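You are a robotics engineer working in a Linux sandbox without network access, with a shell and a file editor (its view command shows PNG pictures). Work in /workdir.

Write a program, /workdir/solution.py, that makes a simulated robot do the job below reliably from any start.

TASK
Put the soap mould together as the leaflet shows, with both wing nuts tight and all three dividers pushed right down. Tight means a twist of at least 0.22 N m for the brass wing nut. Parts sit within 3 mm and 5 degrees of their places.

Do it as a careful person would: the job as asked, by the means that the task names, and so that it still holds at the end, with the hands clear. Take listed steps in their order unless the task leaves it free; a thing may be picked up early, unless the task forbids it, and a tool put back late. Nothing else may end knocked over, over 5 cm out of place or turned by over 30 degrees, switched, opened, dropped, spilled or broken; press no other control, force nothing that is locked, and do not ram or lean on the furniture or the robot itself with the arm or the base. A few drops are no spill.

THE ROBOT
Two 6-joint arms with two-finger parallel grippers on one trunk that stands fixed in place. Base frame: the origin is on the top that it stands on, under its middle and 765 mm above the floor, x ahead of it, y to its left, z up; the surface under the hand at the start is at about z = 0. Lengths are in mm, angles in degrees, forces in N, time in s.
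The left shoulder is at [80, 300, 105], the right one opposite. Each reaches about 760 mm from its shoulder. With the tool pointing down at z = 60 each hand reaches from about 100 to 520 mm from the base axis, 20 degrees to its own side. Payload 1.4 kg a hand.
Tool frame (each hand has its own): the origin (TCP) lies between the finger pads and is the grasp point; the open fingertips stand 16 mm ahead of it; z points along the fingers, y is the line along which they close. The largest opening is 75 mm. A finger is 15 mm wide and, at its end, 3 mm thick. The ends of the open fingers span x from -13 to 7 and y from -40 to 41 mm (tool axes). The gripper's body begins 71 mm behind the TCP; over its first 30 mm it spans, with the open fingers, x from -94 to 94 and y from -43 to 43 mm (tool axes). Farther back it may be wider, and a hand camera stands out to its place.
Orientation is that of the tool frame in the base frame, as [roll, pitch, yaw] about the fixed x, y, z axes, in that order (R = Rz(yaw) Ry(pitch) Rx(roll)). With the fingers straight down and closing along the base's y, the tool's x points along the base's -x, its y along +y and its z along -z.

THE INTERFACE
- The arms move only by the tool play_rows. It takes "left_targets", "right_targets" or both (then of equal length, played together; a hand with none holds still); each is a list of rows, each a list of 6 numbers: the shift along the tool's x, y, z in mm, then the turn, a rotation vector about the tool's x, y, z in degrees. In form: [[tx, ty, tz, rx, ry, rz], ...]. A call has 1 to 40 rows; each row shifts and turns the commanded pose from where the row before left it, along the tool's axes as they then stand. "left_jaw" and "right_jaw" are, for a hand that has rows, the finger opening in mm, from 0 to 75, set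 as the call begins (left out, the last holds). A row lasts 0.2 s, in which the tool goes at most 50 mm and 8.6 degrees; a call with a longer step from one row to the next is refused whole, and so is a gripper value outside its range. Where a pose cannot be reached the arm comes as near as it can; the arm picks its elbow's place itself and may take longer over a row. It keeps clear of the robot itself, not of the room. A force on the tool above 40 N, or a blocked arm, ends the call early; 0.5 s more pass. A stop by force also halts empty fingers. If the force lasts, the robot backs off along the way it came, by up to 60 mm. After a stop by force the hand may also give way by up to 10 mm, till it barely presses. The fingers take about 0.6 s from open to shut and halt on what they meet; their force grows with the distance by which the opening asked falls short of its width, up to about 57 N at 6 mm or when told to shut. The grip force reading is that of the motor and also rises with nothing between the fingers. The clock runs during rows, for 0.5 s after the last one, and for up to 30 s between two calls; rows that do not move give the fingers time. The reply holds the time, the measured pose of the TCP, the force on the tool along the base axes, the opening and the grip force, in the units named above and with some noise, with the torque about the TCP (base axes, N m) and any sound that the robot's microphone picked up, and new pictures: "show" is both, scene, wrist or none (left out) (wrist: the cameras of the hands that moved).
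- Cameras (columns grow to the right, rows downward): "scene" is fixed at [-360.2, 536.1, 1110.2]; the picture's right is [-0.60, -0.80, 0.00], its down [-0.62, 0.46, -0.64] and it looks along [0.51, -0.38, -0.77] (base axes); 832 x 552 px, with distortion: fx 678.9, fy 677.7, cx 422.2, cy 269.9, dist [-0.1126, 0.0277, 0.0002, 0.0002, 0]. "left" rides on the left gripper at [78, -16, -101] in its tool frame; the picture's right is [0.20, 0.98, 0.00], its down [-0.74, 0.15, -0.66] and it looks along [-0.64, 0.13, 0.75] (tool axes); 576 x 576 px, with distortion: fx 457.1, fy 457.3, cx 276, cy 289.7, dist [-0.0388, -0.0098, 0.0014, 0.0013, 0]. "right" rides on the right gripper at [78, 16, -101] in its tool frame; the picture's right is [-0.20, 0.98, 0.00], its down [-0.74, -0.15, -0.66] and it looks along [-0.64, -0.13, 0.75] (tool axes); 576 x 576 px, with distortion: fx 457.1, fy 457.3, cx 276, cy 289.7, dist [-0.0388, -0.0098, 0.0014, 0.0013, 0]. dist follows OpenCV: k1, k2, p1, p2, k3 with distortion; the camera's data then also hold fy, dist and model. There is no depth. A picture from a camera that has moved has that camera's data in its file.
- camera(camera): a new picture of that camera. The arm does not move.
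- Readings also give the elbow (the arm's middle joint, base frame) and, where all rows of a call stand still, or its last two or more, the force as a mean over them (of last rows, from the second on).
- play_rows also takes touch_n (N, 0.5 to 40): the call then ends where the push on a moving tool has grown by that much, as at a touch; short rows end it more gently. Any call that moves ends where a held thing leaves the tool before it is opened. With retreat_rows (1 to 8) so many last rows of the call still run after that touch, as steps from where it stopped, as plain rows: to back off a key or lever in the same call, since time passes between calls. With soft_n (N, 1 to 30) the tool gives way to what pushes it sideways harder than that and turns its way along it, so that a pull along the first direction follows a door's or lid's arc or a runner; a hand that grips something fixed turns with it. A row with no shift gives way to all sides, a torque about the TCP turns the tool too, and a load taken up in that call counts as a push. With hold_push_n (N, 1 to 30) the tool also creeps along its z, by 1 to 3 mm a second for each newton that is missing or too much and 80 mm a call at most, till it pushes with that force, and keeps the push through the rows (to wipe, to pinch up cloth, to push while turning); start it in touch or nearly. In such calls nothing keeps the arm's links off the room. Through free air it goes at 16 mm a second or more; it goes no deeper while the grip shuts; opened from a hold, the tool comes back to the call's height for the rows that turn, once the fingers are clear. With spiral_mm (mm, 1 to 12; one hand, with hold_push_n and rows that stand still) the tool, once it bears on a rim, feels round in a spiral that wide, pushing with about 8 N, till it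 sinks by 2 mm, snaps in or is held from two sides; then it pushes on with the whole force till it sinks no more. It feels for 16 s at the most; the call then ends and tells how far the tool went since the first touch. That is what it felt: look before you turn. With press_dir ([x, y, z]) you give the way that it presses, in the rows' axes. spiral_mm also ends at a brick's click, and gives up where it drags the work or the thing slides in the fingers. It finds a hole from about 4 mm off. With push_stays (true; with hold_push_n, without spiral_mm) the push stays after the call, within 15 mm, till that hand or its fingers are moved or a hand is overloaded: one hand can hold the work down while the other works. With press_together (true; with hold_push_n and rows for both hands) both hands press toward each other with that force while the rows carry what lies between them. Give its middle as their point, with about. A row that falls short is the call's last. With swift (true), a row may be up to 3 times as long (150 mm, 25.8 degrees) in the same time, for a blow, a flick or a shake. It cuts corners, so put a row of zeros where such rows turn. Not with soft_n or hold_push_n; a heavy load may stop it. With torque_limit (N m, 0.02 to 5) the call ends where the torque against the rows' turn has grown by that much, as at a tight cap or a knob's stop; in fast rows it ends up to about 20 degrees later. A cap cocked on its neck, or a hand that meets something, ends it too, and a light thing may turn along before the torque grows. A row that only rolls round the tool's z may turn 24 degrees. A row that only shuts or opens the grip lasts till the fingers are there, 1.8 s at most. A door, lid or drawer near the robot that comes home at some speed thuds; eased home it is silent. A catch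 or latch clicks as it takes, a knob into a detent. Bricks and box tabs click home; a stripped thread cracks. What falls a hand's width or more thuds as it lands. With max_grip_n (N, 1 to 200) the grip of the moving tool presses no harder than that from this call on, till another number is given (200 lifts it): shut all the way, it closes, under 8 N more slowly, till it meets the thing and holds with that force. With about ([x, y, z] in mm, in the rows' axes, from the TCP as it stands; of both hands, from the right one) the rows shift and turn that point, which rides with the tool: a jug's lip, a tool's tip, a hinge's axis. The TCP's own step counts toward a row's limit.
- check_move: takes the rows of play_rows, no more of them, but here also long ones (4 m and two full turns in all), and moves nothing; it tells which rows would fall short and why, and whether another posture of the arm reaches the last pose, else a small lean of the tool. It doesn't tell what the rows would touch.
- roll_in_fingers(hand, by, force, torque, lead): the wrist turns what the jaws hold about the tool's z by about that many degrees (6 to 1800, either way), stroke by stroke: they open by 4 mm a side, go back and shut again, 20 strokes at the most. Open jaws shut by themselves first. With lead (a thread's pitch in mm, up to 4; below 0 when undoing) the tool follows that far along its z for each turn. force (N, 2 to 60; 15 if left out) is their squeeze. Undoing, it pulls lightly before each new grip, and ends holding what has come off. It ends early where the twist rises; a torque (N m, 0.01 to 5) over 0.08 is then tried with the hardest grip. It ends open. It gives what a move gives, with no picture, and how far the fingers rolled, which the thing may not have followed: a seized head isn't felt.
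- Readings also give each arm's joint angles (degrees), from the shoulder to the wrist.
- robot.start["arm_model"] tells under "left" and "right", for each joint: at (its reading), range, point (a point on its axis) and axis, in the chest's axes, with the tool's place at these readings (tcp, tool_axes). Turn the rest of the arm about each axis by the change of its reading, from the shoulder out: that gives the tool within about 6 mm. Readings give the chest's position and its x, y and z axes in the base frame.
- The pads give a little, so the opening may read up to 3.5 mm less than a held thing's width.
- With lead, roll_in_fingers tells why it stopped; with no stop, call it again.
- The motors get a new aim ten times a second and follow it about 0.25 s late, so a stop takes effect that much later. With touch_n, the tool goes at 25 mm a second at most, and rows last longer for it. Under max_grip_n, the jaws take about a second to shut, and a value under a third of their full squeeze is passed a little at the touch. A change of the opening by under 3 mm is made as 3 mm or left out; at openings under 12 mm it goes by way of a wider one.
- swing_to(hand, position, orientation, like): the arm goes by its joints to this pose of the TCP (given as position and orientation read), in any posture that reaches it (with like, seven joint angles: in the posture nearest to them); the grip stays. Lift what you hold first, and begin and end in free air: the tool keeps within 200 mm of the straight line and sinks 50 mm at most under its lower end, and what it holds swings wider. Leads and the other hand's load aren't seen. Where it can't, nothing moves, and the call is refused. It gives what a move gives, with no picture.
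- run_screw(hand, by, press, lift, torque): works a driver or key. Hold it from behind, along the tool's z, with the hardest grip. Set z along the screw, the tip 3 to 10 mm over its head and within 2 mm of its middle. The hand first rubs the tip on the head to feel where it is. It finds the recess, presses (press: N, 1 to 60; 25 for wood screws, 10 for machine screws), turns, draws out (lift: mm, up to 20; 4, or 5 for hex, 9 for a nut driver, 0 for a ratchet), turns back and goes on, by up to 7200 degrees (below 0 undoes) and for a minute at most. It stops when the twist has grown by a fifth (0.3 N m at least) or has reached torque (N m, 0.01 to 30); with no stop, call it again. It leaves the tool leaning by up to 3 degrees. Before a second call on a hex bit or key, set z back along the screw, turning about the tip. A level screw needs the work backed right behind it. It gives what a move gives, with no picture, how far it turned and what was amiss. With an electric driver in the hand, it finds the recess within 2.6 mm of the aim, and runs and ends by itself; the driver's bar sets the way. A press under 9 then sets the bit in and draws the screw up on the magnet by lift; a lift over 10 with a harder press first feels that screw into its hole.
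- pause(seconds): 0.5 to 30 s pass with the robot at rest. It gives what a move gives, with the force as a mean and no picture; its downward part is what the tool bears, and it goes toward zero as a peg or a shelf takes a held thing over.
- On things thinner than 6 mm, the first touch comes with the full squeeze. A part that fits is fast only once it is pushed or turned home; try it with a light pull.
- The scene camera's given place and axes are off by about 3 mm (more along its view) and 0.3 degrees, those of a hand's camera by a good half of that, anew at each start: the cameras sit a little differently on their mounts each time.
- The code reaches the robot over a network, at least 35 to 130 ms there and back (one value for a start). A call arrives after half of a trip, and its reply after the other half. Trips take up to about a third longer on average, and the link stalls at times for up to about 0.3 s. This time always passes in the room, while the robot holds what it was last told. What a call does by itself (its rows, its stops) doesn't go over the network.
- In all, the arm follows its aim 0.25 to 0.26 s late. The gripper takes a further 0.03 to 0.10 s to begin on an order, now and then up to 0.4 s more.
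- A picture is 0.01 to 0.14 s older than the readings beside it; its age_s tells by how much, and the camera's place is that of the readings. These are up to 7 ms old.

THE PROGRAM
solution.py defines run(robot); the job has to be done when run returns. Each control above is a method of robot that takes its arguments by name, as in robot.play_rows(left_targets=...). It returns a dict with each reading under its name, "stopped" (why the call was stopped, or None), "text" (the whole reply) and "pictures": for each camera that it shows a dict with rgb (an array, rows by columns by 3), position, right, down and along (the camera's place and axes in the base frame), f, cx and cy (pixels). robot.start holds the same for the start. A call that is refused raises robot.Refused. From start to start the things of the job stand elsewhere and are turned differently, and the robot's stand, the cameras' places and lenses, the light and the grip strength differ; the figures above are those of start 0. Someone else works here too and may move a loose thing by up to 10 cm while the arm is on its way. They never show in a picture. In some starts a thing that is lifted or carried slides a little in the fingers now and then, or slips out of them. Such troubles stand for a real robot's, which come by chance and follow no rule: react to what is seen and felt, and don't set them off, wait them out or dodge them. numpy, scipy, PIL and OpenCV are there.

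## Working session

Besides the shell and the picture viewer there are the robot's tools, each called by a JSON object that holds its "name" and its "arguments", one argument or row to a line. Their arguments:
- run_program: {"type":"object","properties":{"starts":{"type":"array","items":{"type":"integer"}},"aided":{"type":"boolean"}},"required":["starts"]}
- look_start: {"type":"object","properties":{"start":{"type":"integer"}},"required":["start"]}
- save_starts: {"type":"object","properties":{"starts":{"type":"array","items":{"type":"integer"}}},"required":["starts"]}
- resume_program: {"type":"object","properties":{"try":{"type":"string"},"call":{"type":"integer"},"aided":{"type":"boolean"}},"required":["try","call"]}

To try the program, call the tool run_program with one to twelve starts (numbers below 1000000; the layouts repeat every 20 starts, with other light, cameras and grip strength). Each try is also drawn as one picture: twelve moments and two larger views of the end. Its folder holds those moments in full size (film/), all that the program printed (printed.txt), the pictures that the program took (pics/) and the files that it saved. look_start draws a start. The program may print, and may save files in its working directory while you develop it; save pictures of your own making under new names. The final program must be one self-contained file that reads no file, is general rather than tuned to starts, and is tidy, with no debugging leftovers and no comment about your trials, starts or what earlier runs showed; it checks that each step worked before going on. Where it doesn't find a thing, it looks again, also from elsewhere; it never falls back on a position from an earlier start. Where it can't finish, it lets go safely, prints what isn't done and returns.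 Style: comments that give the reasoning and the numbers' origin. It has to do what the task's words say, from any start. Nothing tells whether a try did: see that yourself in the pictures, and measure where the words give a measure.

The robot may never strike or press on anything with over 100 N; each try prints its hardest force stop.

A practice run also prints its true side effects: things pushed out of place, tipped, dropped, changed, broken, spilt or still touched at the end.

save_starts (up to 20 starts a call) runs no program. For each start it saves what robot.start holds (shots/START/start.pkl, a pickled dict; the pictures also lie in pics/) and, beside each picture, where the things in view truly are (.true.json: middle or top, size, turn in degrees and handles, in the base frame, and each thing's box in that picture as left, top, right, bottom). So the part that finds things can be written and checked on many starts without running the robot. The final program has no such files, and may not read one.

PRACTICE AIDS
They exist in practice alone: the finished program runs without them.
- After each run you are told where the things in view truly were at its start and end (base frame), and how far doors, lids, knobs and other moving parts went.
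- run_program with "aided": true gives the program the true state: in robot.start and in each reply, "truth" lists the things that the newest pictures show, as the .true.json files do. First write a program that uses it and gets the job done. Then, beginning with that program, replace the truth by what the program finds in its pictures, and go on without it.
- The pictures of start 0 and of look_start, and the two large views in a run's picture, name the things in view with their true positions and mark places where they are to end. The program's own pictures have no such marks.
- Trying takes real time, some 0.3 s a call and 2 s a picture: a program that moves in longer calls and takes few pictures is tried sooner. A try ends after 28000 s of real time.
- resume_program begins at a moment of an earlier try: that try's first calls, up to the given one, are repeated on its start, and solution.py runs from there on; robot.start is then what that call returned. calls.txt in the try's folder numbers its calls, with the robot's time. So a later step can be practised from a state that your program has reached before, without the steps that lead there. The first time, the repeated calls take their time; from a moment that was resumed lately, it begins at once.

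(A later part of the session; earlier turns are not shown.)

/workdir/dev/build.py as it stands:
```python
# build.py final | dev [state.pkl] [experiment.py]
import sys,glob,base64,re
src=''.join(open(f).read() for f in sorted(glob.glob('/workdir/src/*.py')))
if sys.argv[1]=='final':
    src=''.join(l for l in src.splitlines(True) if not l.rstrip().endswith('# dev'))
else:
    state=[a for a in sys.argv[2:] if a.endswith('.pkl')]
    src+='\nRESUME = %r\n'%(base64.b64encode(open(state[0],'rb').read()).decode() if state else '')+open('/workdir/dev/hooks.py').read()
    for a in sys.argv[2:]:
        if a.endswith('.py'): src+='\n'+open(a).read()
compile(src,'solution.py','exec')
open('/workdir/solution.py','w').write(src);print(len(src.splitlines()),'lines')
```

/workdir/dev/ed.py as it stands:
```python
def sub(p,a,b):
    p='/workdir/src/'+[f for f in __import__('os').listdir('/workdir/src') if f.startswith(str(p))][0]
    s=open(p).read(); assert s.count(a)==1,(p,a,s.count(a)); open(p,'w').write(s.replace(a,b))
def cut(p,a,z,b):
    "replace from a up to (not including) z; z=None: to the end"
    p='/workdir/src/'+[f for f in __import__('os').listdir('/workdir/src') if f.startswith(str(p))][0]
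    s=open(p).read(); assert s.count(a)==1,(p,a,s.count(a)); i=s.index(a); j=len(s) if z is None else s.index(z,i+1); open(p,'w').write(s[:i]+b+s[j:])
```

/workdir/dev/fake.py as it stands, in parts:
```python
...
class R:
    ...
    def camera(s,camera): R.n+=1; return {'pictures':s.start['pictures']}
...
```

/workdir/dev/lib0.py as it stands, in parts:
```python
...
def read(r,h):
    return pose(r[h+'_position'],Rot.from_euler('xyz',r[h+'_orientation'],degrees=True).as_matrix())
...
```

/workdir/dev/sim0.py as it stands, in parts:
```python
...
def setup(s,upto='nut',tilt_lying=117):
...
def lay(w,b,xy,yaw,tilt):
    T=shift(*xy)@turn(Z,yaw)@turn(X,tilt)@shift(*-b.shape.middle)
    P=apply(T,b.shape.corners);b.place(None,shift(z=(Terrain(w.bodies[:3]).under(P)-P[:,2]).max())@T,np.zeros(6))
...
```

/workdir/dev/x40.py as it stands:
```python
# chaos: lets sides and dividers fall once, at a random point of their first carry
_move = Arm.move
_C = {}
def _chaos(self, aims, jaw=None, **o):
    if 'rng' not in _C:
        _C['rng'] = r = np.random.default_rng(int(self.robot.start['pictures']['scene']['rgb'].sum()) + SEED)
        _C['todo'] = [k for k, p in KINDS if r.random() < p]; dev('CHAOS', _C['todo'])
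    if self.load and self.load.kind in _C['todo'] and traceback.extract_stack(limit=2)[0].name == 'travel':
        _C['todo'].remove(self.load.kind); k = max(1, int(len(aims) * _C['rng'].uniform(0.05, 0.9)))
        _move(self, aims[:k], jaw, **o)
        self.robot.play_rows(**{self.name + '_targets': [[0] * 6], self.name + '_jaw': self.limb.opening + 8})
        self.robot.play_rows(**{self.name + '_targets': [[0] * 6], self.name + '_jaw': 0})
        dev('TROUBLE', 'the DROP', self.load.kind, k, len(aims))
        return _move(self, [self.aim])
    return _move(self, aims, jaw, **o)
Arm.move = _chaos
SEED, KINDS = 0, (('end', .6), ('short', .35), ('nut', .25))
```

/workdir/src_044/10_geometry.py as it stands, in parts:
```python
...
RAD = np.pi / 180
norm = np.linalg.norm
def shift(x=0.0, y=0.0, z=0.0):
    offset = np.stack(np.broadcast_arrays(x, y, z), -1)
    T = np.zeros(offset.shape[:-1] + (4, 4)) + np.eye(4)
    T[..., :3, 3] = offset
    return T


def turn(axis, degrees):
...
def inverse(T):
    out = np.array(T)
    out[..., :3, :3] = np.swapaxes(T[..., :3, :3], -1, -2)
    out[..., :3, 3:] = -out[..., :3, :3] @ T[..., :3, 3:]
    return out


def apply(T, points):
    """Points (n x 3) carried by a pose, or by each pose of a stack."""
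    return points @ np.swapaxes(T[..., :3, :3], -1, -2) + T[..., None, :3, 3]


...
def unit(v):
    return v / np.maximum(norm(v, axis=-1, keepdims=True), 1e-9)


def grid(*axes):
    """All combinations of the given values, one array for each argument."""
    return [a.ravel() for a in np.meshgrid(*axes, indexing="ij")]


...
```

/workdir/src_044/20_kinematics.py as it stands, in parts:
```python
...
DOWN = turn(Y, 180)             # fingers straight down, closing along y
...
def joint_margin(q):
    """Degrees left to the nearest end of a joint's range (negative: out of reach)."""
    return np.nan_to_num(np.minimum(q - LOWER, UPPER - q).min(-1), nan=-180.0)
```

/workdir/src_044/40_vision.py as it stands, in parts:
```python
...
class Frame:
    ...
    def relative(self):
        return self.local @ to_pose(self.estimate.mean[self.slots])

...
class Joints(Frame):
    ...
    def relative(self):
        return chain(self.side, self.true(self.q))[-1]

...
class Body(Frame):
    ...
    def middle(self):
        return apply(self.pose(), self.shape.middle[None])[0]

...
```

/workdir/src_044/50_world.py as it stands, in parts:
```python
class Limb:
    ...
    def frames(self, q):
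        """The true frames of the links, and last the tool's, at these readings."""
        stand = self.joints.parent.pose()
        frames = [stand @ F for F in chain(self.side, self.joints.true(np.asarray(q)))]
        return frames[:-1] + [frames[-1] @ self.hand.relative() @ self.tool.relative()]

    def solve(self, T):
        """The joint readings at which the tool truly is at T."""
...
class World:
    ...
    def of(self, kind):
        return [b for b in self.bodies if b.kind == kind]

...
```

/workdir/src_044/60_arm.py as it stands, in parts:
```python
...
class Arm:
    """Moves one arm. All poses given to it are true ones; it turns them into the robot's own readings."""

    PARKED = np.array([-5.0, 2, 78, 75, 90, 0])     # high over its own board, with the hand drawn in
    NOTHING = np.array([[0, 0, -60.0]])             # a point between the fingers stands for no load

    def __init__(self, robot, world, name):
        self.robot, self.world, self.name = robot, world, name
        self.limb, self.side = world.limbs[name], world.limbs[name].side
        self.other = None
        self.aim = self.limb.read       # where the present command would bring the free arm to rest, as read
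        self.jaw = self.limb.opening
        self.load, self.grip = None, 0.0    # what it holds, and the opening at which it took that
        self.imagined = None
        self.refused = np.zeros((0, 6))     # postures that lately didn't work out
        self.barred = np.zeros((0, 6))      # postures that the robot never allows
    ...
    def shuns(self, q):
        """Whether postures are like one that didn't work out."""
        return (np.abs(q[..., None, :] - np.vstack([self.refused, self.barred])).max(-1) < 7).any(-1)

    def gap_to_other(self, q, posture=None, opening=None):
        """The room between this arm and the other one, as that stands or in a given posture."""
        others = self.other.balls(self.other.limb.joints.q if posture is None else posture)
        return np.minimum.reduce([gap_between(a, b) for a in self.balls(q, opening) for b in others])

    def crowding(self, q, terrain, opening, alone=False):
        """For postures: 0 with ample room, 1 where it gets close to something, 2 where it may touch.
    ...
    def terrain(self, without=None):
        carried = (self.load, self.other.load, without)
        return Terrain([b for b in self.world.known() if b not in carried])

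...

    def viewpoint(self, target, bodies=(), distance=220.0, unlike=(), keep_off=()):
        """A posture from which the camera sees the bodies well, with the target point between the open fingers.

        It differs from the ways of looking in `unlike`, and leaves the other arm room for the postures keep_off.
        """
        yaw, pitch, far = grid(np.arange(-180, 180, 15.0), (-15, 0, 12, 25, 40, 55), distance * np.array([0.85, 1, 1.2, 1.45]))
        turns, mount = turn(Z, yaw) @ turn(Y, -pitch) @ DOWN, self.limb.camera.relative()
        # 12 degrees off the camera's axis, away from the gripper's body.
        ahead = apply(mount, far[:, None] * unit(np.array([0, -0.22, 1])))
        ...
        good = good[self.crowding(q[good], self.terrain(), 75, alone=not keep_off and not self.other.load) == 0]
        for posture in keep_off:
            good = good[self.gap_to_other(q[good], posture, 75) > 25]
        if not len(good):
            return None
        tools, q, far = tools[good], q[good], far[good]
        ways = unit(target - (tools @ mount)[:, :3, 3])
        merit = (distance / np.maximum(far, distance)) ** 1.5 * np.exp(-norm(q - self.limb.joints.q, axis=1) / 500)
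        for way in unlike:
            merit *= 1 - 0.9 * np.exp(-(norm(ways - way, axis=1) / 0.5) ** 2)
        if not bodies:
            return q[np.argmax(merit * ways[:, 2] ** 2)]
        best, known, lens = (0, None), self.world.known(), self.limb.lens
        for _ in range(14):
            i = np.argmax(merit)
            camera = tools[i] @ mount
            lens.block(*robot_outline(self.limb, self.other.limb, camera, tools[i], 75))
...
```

View /workdir/v/a.png

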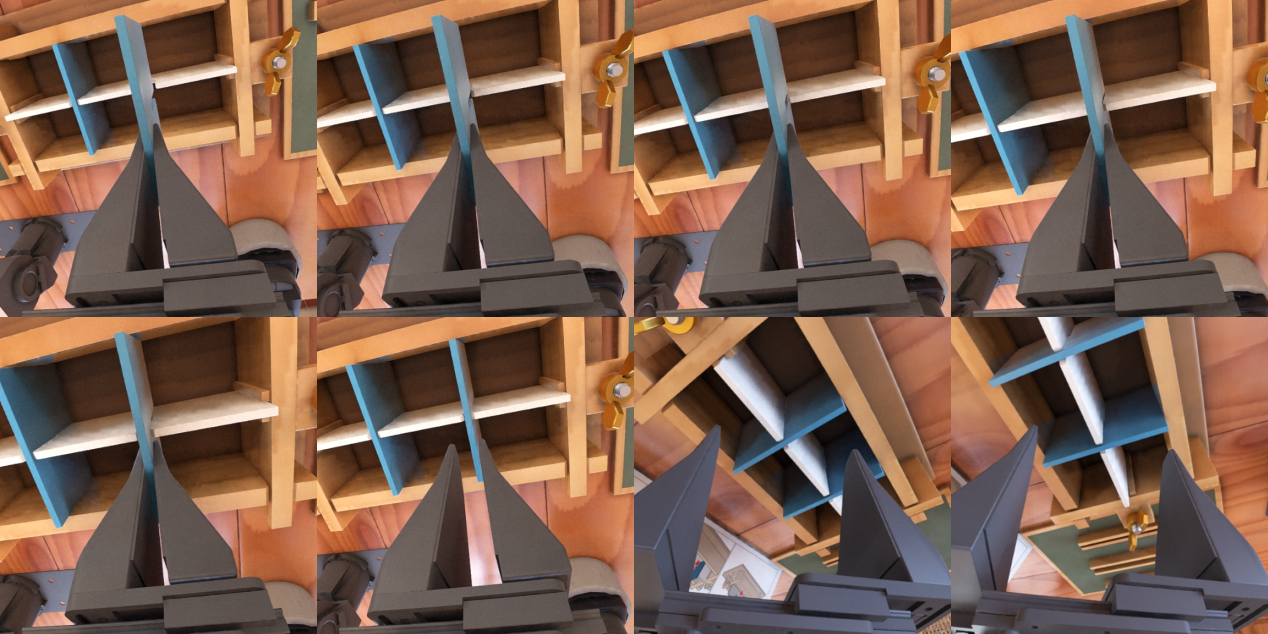

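View /workdir/v/b.png

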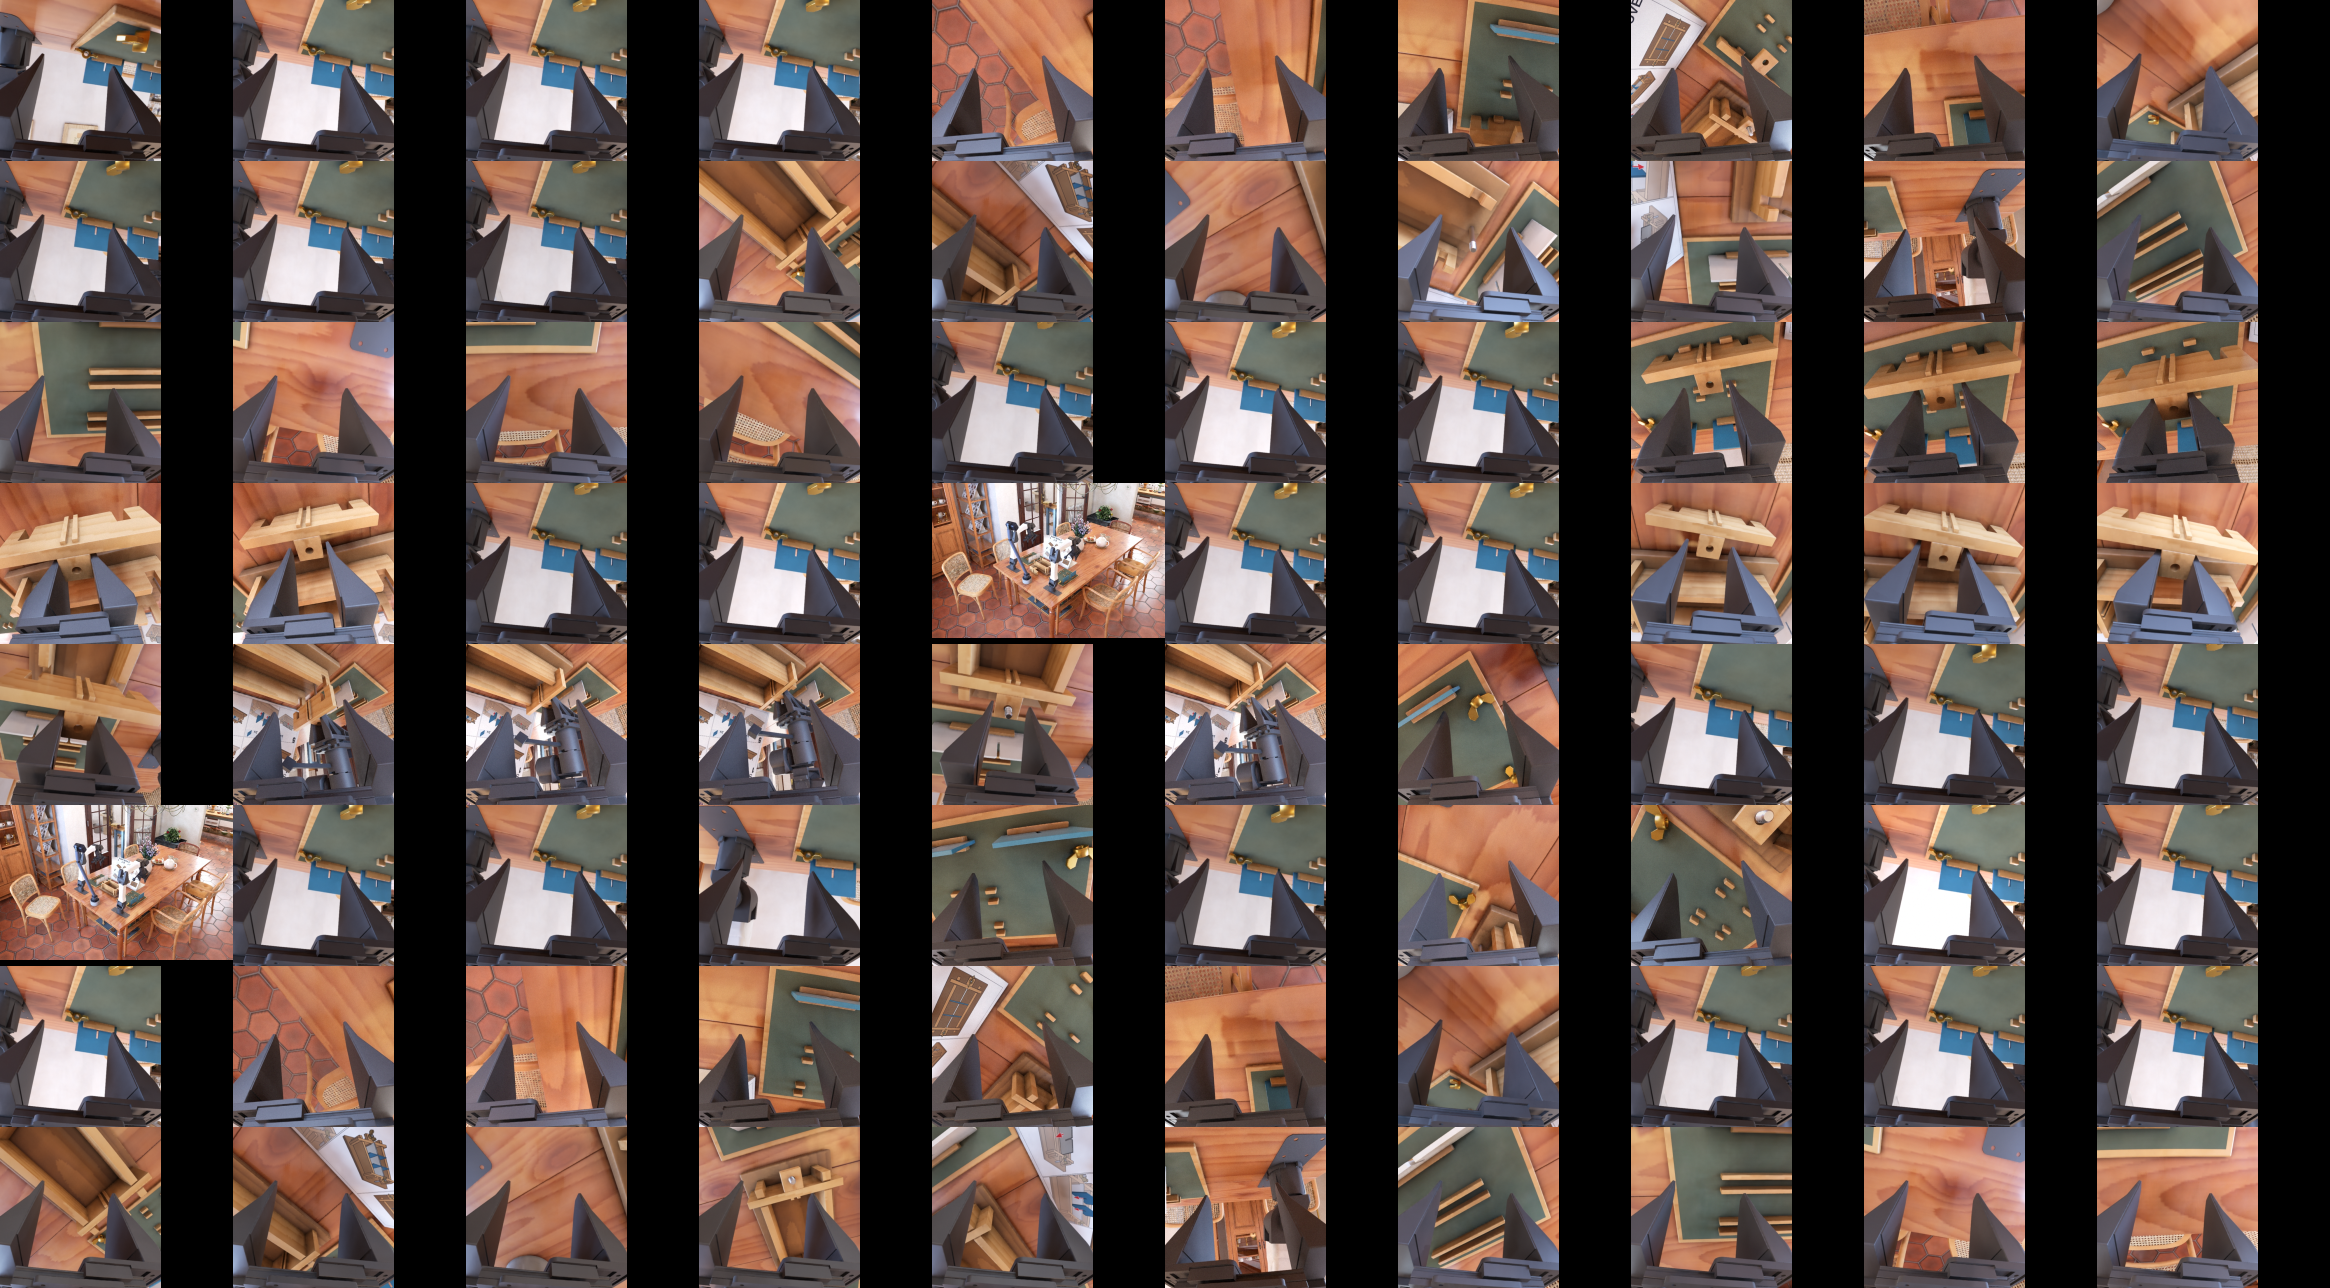

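```bash
cd /workdir && python3 dev/build.py dev >/dev/null; cat dev/sim0.py | head -50; cat src/20_kinematics.py | sed -n 1,62p; grep -n "class Joints" -A48 src/40_vision.py; python3 dev/mont.py v/a.png 0.5 6 $(ls runs/044_start104/pics/*.png | sort -V | sed -n '11,22p;48,59p')
```

```text
exec(open('/workdir/dev/env.py').read())
def setup(s,upto='nut',tilt_lying=117):
    start=pickle.load(open(f'/workdir/shots/{s}/start.pkl','rb'));w=World(start);tr=truth(s)
    for b in w.bodies[:4]:
        t=[t for t in tr if t['name']==NAMES[b.kind]][0];b.place(None,shift(*t['centre'][:2])@turn(Z,t['yaw']+(90 if 'board' in b.kind else 180)),np.zeros(6))
    for b,t in zip(w.of('nut'),[t for t in tr if 'nut' in t['name']]*2):
        lay(w,b,t['centre'][:2],t['yaw'],tilt_lying if t['tilt']>60 else 0)
    for b in w.bodies: b.known=True
    arms=[Arm(None,w,n) for n in('left','right')];arms[0].other,arms[1].other=arms[1],arms[0]
    for kind in('side','end','nut','long','short'):
        if kind==upto: break
        for part,seats in zip(w.of(kind),seats_of(kind)): part.place(w.base,seats[0],np.zeros(6));part.seat=0
    return w,arms
def lay(w,b,xy,yaw,tilt):
    T=shift(*xy)@turn(Z,yaw)@turn(X,tilt)@shift(*-b.shape.middle)
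    P=apply(T,b.shape.corners);b.place(None,shift(z=(Terrain(w.bodies[:3]).under(P)-P[:,2]).max())@T,np.zeros(6))
def topview(w):
    h=Terrain(w.known()).heights[260:860,200:1320]
    return cv2.applyColorMap(np.uint8(np.sqrt(h.clip(0,100))*25),cv2.COLORMAP_VIRIDIS)[::-1,::-1].copy()

# ----------------------------------------------------------------------------
# Kinematics. Link lengths and ranges are those of robot.start["arm_model"],
# squared up so that joints 2 to 4 are parallel and axes 5 and 6 meet, which
# gives the joint angles in closed form. side is +1 (left) or -1 (right).
# ----------------------------------------------------------------------------

LOWER = np.array([-148.0, -88, 2, -88, 2, -118])
UPPER = np.array([173.0, 118, 175, 88, 178, 118])
SHOULDER = (20.0, 0.0, 105.0)
UPPER_ARM = 264.0
FOREARM = (-60.2, 0.0, 245.2)
WRIST = 74.5
HAND = shift(44.1, 0, 166)
DOWN = turn(Y, 180)             # fingers straight down, closing along y


def foot(side):
    return shift(60, 300 * side, 0)


def chain(side, q):
    """The frames behind each of the six joints, and last the tool's."""
    q = np.moveaxis(np.asarray(q, float), -1, 0)
    steps = [foot(side) @ turn(Z, -side * q[0]),
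             shift(*SHOULDER) @ turn(Y, q[1]),
             shift(z=UPPER_ARM) @ turn(Y, q[2]),
             shift(*FOREARM) @ turn(Y, q[3]),
             shift(z=WRIST) @ turn(X, -side * (q[4] - 90)),
             turn(Z, -side * q[5]),
             HAND]
    return list(itertools.accumulate(steps, np.matmul))


def joint_motions(side, frames):
    """6 x 6: how the hand moves, in the outer axes, for a degree of each joint."""
    axes = ((Z, -side), (Y, 1), (Y, 1), (Y, 1), (X, -side), (Z, -side))
    return np.array([sign * adjoint(F)[:, 3 + k] for F, (k, sign) in zip(frames, axes)]).T


def solve_joints(side, T):
    """Joint angles (elbow up) for tool poses; NaN where the arm is too short."""
    W = inverse(foot(side)) @ T @ inverse(HAND)
    heading = np.degrees(np.arctan2(W[..., 1, 3], W[..., 0, 3]))
    W = inverse(shift(*SHOULDER)) @ turn(Z, -heading) @ W
    pitch = np.degrees(np.arctan2(W[..., 0, 2], W[..., 2, 2])) % 360
    sway = np.degrees(np.arcsin(np.clip(-W[..., 1, 2], -1, 1)))
    roll = np.degrees(np.arctan2(W[..., 1, 0], W[..., 1, 1]))
    x = W[..., 0, 3] - WRIST * np.sin(pitch * RAD)
    z = W[..., 2, 3] - WRIST * np.cos(pitch * RAD)
    a, b = UPPER_ARM, norm(FOREARM)
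    cosine = (x * x + z * z - a * a - b * b) / (2 * a * b)
    bend = np.arccos(np.where(np.abs(cosine) < 1, cosine, np.nan))
    q2 = np.degrees(np.arctan2(x, z) - np.arctan2(b * np.sin(bend), a + b * np.cos(bend)))
    q3 = np.degrees(bend - np.arctan2(FOREARM[0], FOREARM[2]))
    return np.stack([-side * heading, q2, q3, pitch - q2 - q3, 90 - side * sway, -side * roll], -1)


def joint_margin(q):
    """Degrees left to the nearest end of a joint's range (negative: out of reach)."""
    return np.nan_to_num(np.minimum(q - LOWER, UPPER - q).min(-1), nan=-180.0)

184:class Joints(Frame):
185-    """An arm's hand, from its joint readings plus each joint's offset, scale error and sag."""
186-
187-    def __init__(self, estimate, side):
188-        self.estimate, self.side, self.q = estimate, side, None
189-        self.parent = Frame(estimate, sigma=sigmas(3, 3, 0.5, 0.5))
190-        self.slots = estimate.allot(18)
191-        # The brief gives 2 to 6 degrees at the hand; fixed offsets make most of that.
192-        estimate.spread[self.slots, self.slots] = np.diag([2.2 ** 2] * 6 + [0.8 ** 2] * 12)
193-
194-    @staticmethod
195-    def terms(q):
196-        """6 x 18 for each posture: what each entry of the estimate adds to each joint."""
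197-        T = np.zeros(q.shape + (18,))
198-        six = np.arange(6)
199-        T[..., six, six] = 1
200-        T[..., six, six + 6] = (q - (30, 10, 90, 80, 90, 0)) / 90
201-        # Each link's weight bends the joints before it, by the sine of its lean.
202-        leans = np.sin((np.cumsum(q[..., 1:4], -1) - (0, 14, 0)) * RAD)
203-        T[..., [1, 1, 2, 1, 2, 3], six + 12] = leans[..., [0, 1, 1, 2, 2, 2]]
204-        return T
205-
206-    def true(self, q):
207-        return q + self.terms(q) @ self.estimate.mean[self.slots]
208-
209-    def relative(self):
210-        return chain(self.side, self.true(self.q))[-1]
211-
212-    def motion(self):
213-        M = self.parent.motion()
214-        turns = joint_motions(self.side, chain(self.side, self.true(self.q)))
215-        M[:, self.slots] += adjoint(self.parent.pose()) @ turns @ self.terms(self.q)
216-        return M
217-
218-
219-class Body(Frame):
220-    """A thing on the table."""
221-
222-    def __init__(self, estimate, kind, shape=None):
223-        super().__init__(estimate)
224-        self.kind, self.shape = kind, shape or SHAPES[kind]
225-        self.known = False      # whether its pose is known well enough to look for its edges
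226-        self.suspect = False    # whether a picture showed its place plainly, and it wasn't there
227-        self.seat = None        # the number of the place in the mould where it stands
228-        self.home = False       # whether it is also pressed or screwed right down there
229-        self.fast = False       # whether a thread or another part holds it on the base
230-
231-    def middle(self):
232-        return apply(self.pose(), self.shape.middle[None])[0]
```

View /workdir/v/a.png

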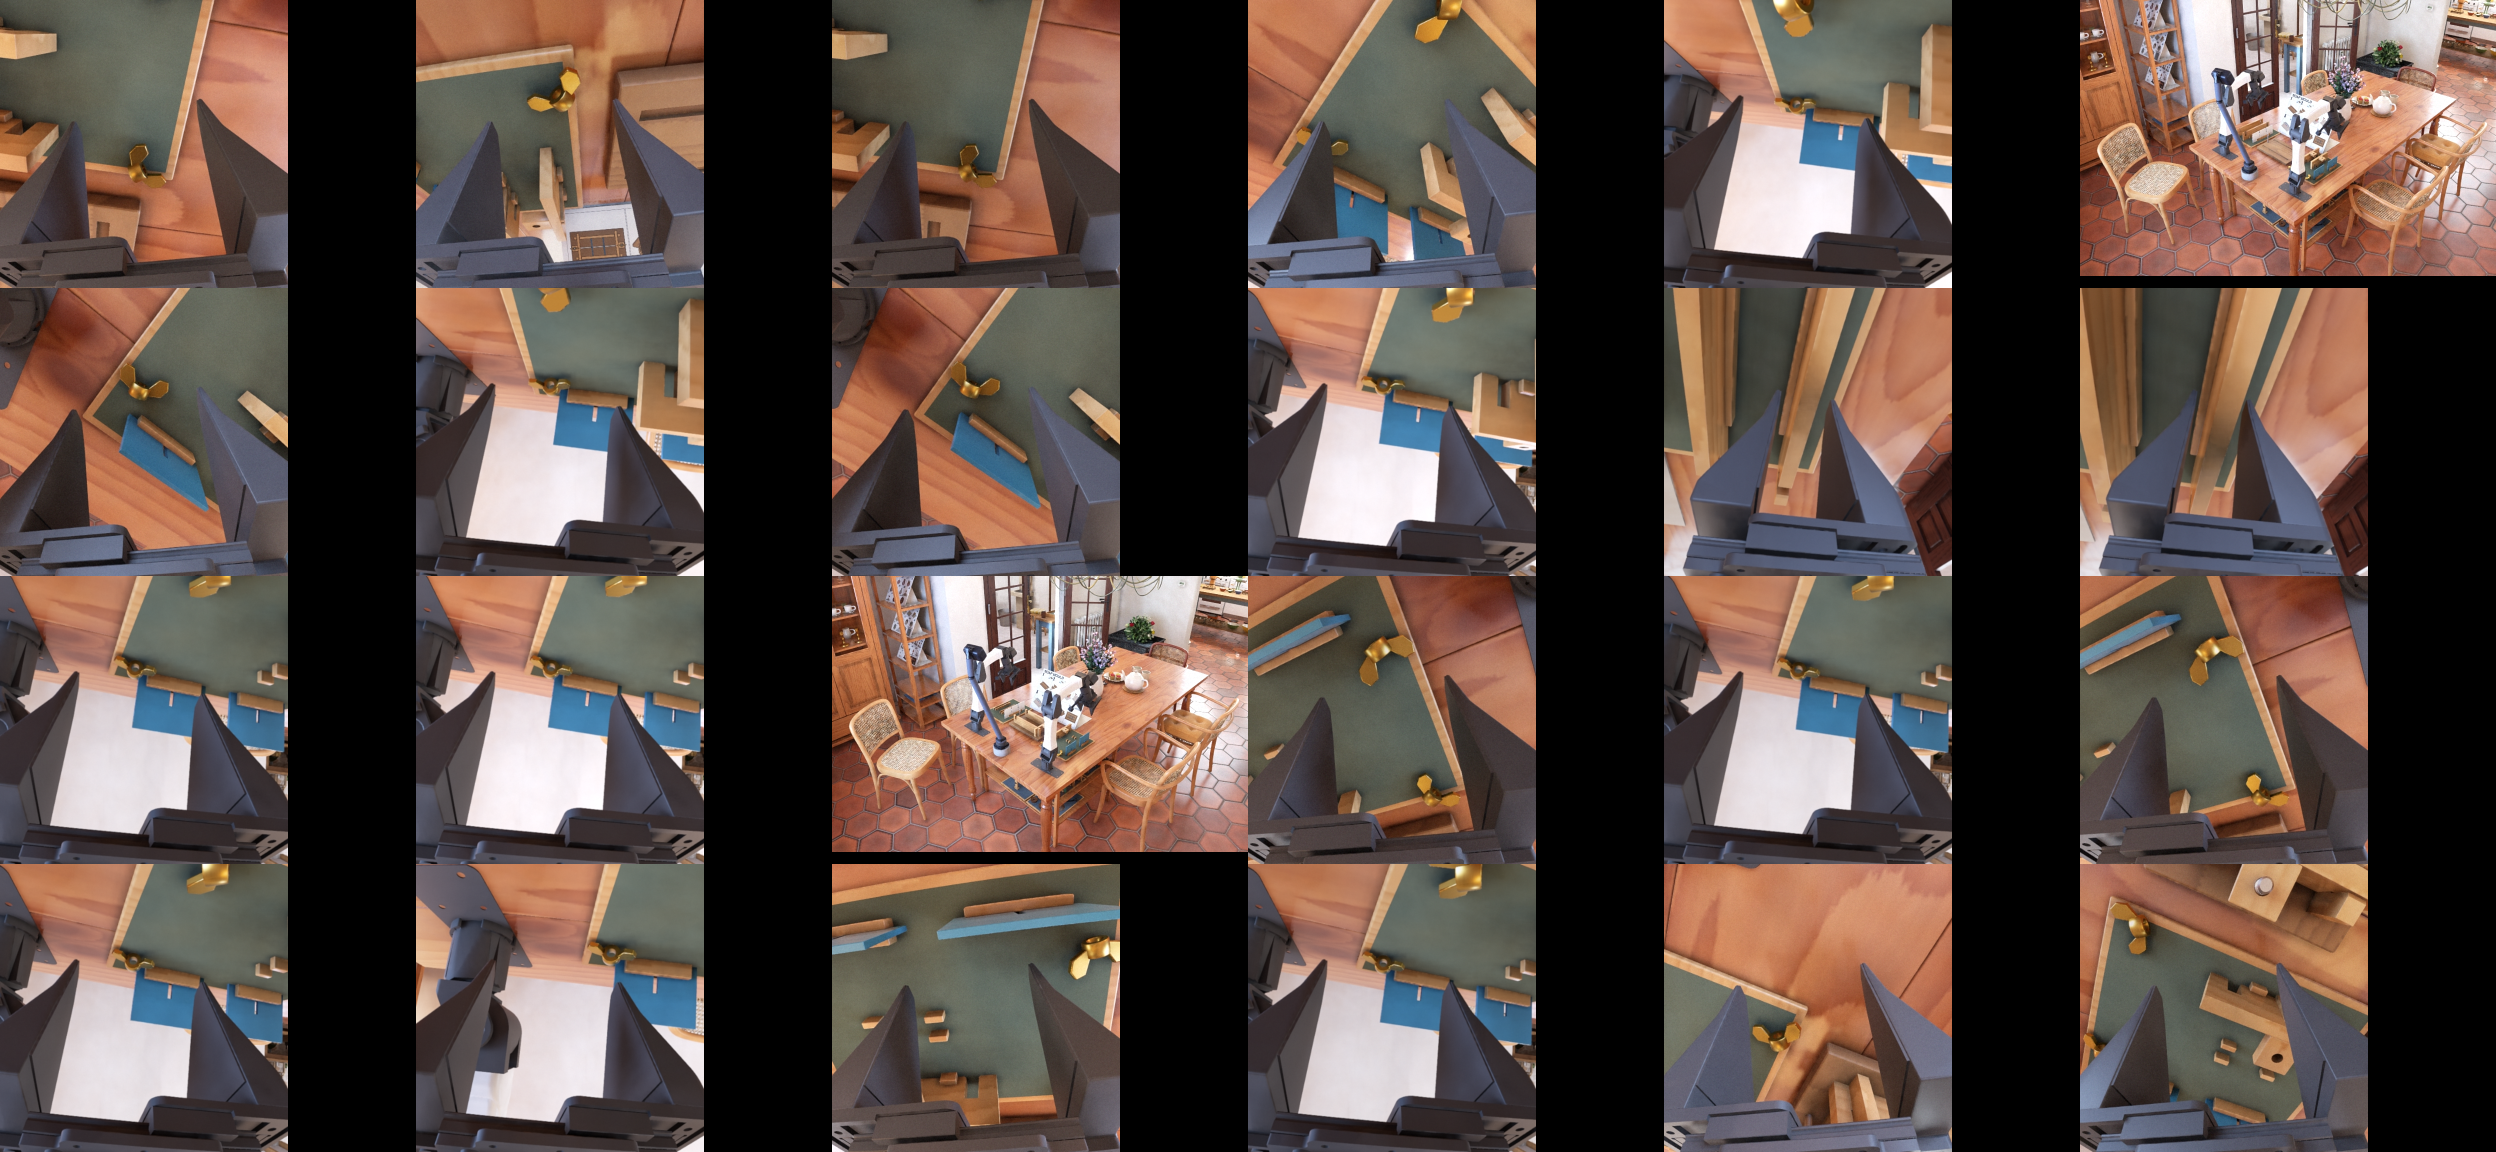

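```bash
cd /workdir && cat > dev/t59.py <<'E'
import os; os.environ['OPENBLAS_NUM_THREADS']='1'
exec(open('/workdir/dev/sim0.py').read())
w,arms=setup(4,'nut')
for a in arms: a.limb.joints.q=Arm.PARKED
def views(self,target,distance=170):
    yaw, pitch, far = grid(np.arange(-180, 180, 15.0), (-15, 0, 12, 25, 40, 55), distance * np.array([0.85, 1, 1.2, 1.45]))
    turns, mount = turn(Z, yaw) @ turn(Y, -pitch) @ DOWN, self.limb.camera.relative()
    ahead = apply(mount, far[:, None] * unit(np.array([0, -0.22, 1])))
    tools = shift(*(target - (turns[:, :3, :3] @ ahead[..., None])[..., 0]).T) @ turns
    q = self.limb.solve(tools)
    good = np.flatnonzero((joint_margin(q) > 4))
    good = good[self.crowding(q[good], TER, 75, alone=True) == 0]
    ways = unit(target - (tools @ mount)[:, :3, 3])
    return q[good],ways[good]
TER=arms[1].terrain()
lever=lambda q:216*np.sin(q[:,1]*RAD)+126*np.sin((q[:,1]+q[:,2]-14)*RAD)
q,ways=views(arms[1],np.array([197,-288,17.])); print(np.c_[q,lever(q),ways[:,2]*100].round())
for x in range(100,300,25):
    print(x,end=': ')
    for y in range(-420,-99,40):
        q,_=views(arms[1],np.array([x,y,17.])); ql,wl=views(arms[0],np.array([x,y,17.]))
        print('%3d/%3d/%3d L%2d%3.0f|'%(len(q),(lever(q)>-50).sum(),(q[:,1]>-40).sum(),len(ql),np.degrees(np.arcsin(-wl[:,2].min(initial=0)))),end='')
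    print()
E
python3 dev/t59.py
```

```text
[[-13. -10. 124.  79.  82.  31.  86. -97.]]
100:   2/  2/  2 L 0 -0|  0/  0/  0 L 0 -0|  0/  0/  0 L 0 -0|  0/  0/  0 L 1 22|  0/  0/  0 L 2 22|  0/  0/  0 L 9 37|  4/  4/  4 L22 49| 52/ 52/ 52 L55 76|116/116/115 L77 76|
125:   9/  9/  9 L 0 -0|  0/  0/  0 L 0 -0|  0/  0/  0 L 0 -0|  0/  0/  0 L 1 22|  0/  0/  0 L 5 37|  0/  0/  0 L10 37|  9/  9/  9 L24 49| 91/ 91/ 91 L59 76|153/153/153 L111 76|
150:  20/ 20/ 20 L 0 -0|  2/  2/  2 L 0 -0|  0/  0/  0 L 0 -0|  0/  0/  0 L 0 -0|  0/  0/  0 L 4 37|  1/  1/  1 L12 37| 18/ 18/ 18 L24 49|120/120/120 L60 76|131/131/130 L106 76|
175:  77/ 77/ 77 L 0 -0| 12/ 12/ 12 L 0 -0|  0/  0/  0 L 0 -0|  0/  0/  0 L 1 22|  1/  1/  1 L 3 37|  8/  8/  8 L10 37| 53/ 53/ 53 L21 76|120/120/120 L51 76| 91/ 91/ 91 L59 76|
200: 146/146/146 L 0 -0| 28/ 28/ 28 L 0 -0|  1/  1/  1 L 0 -0|  2/  2/  2 L 1 22|  7/  7/  7 L 4 37| 39/ 39/ 39 L12 76|104/104/104 L15 76|100/100/ 99 L26 76| 73/ 73/ 72 L39 76|
225: 176/176/176 L 0 -0| 73/ 73/ 73 L 0 -0| 19/ 19/ 19 L 0 -0| 14/ 14/ 14 L 0 -0| 59/ 59/ 59 L 6 37|120/120/120 L14 37|134/134/133 L14 49| 75/ 75/ 75 L18 76| 58/ 58/ 58 L22 76|
250: 191/191/191 L 0 -0| 83/ 83/ 82 L 0 -0| 42/ 42/ 42 L 0 -0| 39/ 39/ 39 L 1 22| 99/ 99/ 99 L 4 22|152/152/151 L12 37|145/145/145 L10 49| 70/ 70/ 70 L 9 49| 50/ 50/ 50 L16 76|
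275: 194/194/194 L 0 -0| 87/ 87/ 87 L 0 -0| 54/ 54/ 54 L 0 -0| 49/ 49/ 49 L 1 22|113/113/113 L 5 37|155/155/155 L13 37|126/126/126 L 7 76| 68/ 68/ 67 L 4 49| 48/ 48/ 48 L12 76|
```

```bash
cd /workdir && cat > dev/t59.py <<'E'
import os; os.environ['OPENBLAS_NUM_THREADS']='1'
exec(open('/workdir/dev/sim0.py').read())
w,arms=setup(4,'nut')
for a in arms: a.limb.joints.q=Arm.PARKED
def views(self,target,spots,pitches=(-15, 0, 12, 25, 40, 55),fars=(0.85, 1, 1.2, 1.45),distance=170):
    yaw, pitch, far, i = grid(np.arange(-180, 180, 15.0), pitches, distance * np.array(fars), range(len(spots)))
    turns, mount = turn(Z, yaw) @ turn(Y, -pitch) @ DOWN, self.limb.camera.relative()
    ahead = apply(mount, far[:, None] * unit(np.array(spots,float))[i])
    tools = shift(*(target - (turns[:, :3, :3] @ ahead[..., None])[..., 0]).T) @ turns
    q = self.limb.solve(tools)
    good = np.flatnonzero((joint_margin(q) > 4)&(q[:,1]>-40))
    good = good[self.crowding(q[good], TER, 75, alone=True) == 0]
    ways = unit(target - (tools @ mount)[:, :3, 3])
    return q[good],ways[good]
TER=arms[1].terrain()
C=[(0,-.22,1)]
for name,kw in dict(top=dict(spots=[(0,-.45,1)]),sides=dict(spots=[(-.42,-.3,1),(.42,-.3,1)]),low=dict(spots=[(0,.12,1)]),far=dict(spots=C,fars=(1.75,2.1)),pitch=dict(spots=C,pitches=(-30,70))).items():
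  print(name); t=time.time()
  for x in range(100,226,25):
    print(x,end=': ')
    for y in range(-380,-199,40):
        q,ways=views(arms[1],np.array([x,y,17.]),**kw)
        print('%3d %3.0f %3.0f|'%(len(q),np.degrees(np.arcsin(-ways[:,2].min(initial=0))),np.degrees(np.arccos((ways@ways.T).min(initial=1).clip(-1,1)))),end='')
    print()
  print((time.time()-t)/30)
E
python3 dev/t59.py
```

```text
top
100:   0  -0   0|  0  -0   0|  0  -0   0|  0  -0   0|  0  -0   0|
125:   3  86   1|  0  -0   0|  0  -0   0|  0  -0   0|  3  86   1|
150:  14  86  27|  1  86   0|  0  -0   0|  1  86   0| 14  86  29|
175:  39  86  45| 12  86  27|  4  86  16|  8  86  27| 41  86  45|
200:  75  86  80| 28  86  49| 25  86  45| 35  86  49| 85  86  80|
225: 115  86 112| 58  86  80| 52  86  83| 90  86  97|133  86 108|
0.010591371854146322
sides
100:  73  69 105|  2  58   8|  0  -0   0|  4  63  11| 74  69  93|
125: 118  69 105| 27  63  83| 11  63  44| 33  63  83|115  69 105|
150: 170  69 119| 72  69 105| 48  69  93| 87  69 105|139  69 105|
175: 189  69 132| 98  69 125| 76  69 118|123  69 114|165  69 132|
200: 200  69 132|113  69 132| 94  69 132|136  69 119|151  69 131|
225: 217  69 132|126  69 131|114  69 135|154  69 135|138  69 131|
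0.02241969108581543
low
100:   0  -0   0|  0  -0   0|  0  -0   0|  0  -0   0|  0  -0   0|
125:   0  -0   0|  0  -0   0|  0  -0   0|  0  -0   0|  0  -0   0|
150:   0  -0   0|  0  -0   0|  0  -0   0|  0  -0   0|  0  -0   0|
175:   0  -0   0|  0  -0   0|  0  -0   0|  0  -0   0|  3  57  16|
200:   1  57   0|  4  57  19|  3  57  19|  4  57  19|  9  57  36|
225:   5  57  79|  9  57  44| 12  57  36| 15  57  46| 19  57  77|
0.010765393575032553
far
100:   0  -0   0|  0  -0   0|  0  -0   0|  0  -0   0|  0  -0   0|
125:   0  -0   0|  0  -0   0|  0  -0   0|  0  -0   0|  0  -0   0|
150:   0  -0   0|  0  -0   0|  0  -0   0|  0  -0   0|  0  -0   0|
175:   0  -0   0|  0  -0   0|  0  -0   0|  0  -0   0|  0  -0   0|
200:   0  -0   0|  0  -0   0|  0  -0   0|  0  -0   0|  0  -0   0|
225:   0  -0   0|  0  -0   0|  0  -0   0|  0  -0   0|  0  -0   0|
0.003189977010091146
pitch
100:   0  -0   0|  0  -0   0|  0  -0   0|  0  -0   0|  0  -0   0|
125:   0  -0   0|  0  -0   0|  0  -0   0|  0  -0   0|  0  -0   0|
150:   3  84   3|  0  -0   0|  0  -0   0|  0  -0   0|  1  84   0|
175:   8  84   6|  0  -0   0|  0  -0   0|  0  -0   0|  3  84  11|
200:  12  84   8|  0  -0   0|  2  84   0|  2  84   2|  6  84  12|
225:  12  84   8|  0  -0   0|  2  84   2|  4  84   3|  8  84  12|
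0.005656766891479492
```

```bash
cd /workdir && cat > /tmp/e.py <<'E'
exec(open('dev/ed.py').read())
cut(60,'    def viewpoint(self','        for way in unlike:','''    def outlooks(self, target, distance, rays, keep_off):
        """The free postures in which the target lies on one of these rays (camera axes), at about that distance."""
        yaw, pitch, far, ray = grid(np.arange(-180, 180, 15.0), (-15, 0, 12, 25, 40, 55), (0.85, 1, 1.2, 1.45), range(len(rays)))
        turns = turn(Z, yaw) @ turn(Y, -pitch) @ DOWN
        ahead = apply(self.limb.camera.relative(), distance * far[:, None] * unit(rays)[ray])
        q = self.limb.solve(shift(*(target - (turns[:, :3, :3] @ ahead[..., None])[..., 0]).T) @ turns)
        # The model of the arm's sag doesn't hold for an upper arm that leans far back.
        q = q[(joint_margin(q) > 4) & (q[:, 1] > -40) & ~self.shuns(q)]
        q = q[self.crowding(q, self.terrain(), 75, alone=not keep_off and not self.other.load) == 0]
        for posture in keep_off:
            q = q[self.gap_to_other(q, posture, 75) > 25]
        return q

    def viewpoint(self, target, bodies=(), distance=220.0, unlike=(), keep_off=()):
        """A posture from which the camera sees the target point and the bodies well.

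        It differs from the ways of looking in `unlike`, and leaves the other arm room for the postures keep_off.
        """
        q = self.outlooks(target, distance, self.RAYS[:1], keep_off)
        if len(q) < 12 and not keep_off:
            # As next to the arm's own foot, where only the picture's sides reach.
            q = self.outlooks(target, distance, self.RAYS, keep_off)
        if not len(q):
            return None
        tools, mount = self.limb.frames(q)[-1], self.limb.camera.relative()
        ways = target - (tools @ mount)[:, :3, 3]
        merit = (distance / norm(ways, axis=1).clip(distance)) ** 1.5 * np.exp(-norm(q - self.limb.joints.q, axis=1) / 500)
        ways = unit(ways)
''')
sub(60,'''    NOTHING = np.array([[0, 0, -60.0]])             # a point between the fingers stands for no load
''','''    NOTHING = np.array([[0, 0, -60.0]])             # a point between the fingers stands for no load
    # Where the camera has a clear view: between the open fingers, away from the gripper's body, and beyond either fingertip.
    RAYS = np.array([(0, -0.22, 1), (-0.4, -0.32, 1), (0.4, -0.32, 1)])
''')
E
python3 /tmp/e.py; python3 dev/build.py dev; cat > dev/t59.py <<'E'
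import os; os.environ['OPENBLAS_NUM_THREADS']='1'
exec(open('/workdir/dev/sim0.py').read())
w,arms=setup(4,'nut')
for a in arms: a.limb.joints.q=Arm.PARKED
a=arms[1]; nut=w.of('nut')[1]
for xy in ((197,-288),(150,-300),(130,-260),(110,-200),(20,-150),(430,0),(520,-300),(0,-400)):
    lay(w,nut,xy,30,117); t=nut.middle(); unlike=[]; print(xy,end=' ')
    for k in range(3):
        q=a.viewpoint(t,[nut]*(k>0),170,unlike)
        if q is None: print(None,end=' '); continue
        C=a.limb.frames(q)[-1]@a.limb.camera.relative(); unlike.append(unit(t-C[:3,3])); print(unlike[-1].round(2),apply(inverse(C),t[None])[0].round(),end=' | ')
    print()
E
python3 dev/t59.py; OPENBLAS_NUM_THREADS=1 python3 dev/fake.py 4
```

```text
3038 lines
(197, -288) [-0.27  0.2  -0.94] [ 73. -58. 182.] | [ 0.34 -0.53 -0.78] [-61. -48. 151.] | [ 0.02 -0.88 -0.47] [-61. -48. 151.] | 
(150, -300) [-0.27  0.2  -0.94] [ 73. -58. 182.] | [ 0.29 -0.42 -0.86] [-73. -58. 182.] | [-0.29 -0.56 -0.78] [-73. -58. 182.] | 
(130, -260) [-0.21  0.26 -0.94] [ 73. -58. 182.] | [ 0.04 -0.51 -0.86] [-73. -58. 182.] | [ 0.39 -0.33 -0.86] [-73. -58. 182.] | 
(110, -200) [ 0.25 -0.04 -0.97] [  0. -31. 141.] | [ 0.14 -0.74 -0.65] [-61. -48. 151.] | [-0.73  0.34 -0.59] [ 73. -58. 182.] | 
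(20, -150) [ 0.25  0.03 -0.97] [  0. -37. 166.] | [-0.23  0.1  -0.97] [  0. -37. 166.] | [ 0.61  0.24 -0.76] [  0. -53. 241.] | 
(430, 0) [ 0.65  0.07 -0.76] [ -0. -37. 166.] | [ 0.6  -0.26 -0.76] [  0. -37. 166.] | [ 0.1   0.64 -0.76] [  0. -53. 241.] | 
(520, -300) [-0.1  -0.23 -0.97] [  0. -37. 166.] | [ 0.8 -0.1 -0.6] [ -0. -37. 166.] | [ 0.3   0.74 -0.6 ] [  0. -37. 166.] | 
(0, -400) [-0.25  0.04 -0.97] [  0. -37. 166.] | [-0.5   0.57 -0.65] [-61. -48. 151.] | [ 0.42 -0.51 -0.75] [ 73. -58. 182.] | 
262 tight 0.02 (np.float64(93.99999999999977), np.float64(0.5347222222222143)) [307.  28.   0.   0.   0.  86.]
375 tight 0.02 (np.float64(24.000000000000114), np.float64(0.2916666666666572)) [307.  28.   0.   0.   0.  86.]
The mould is together.
4 calls 544 open []  Lsi12 Lsi12 Ren30 Ren30 Rnu45 Rnu45 Lnu18 Llo4 Rsh4 Rsh4 28s
```

```bash
cd /workdir && sed -e "s/^SEED, KINDS.*/SEED, KINDS = 0, (('end', .6), ('short', .35), ('nut', .25), ('side', .3), ('long', .3))/" dev/x40.py > dev/x45.py && python3 dev/build.py dev dev/x45.py && cp -r src src_045
```

```text
3056 lines
```

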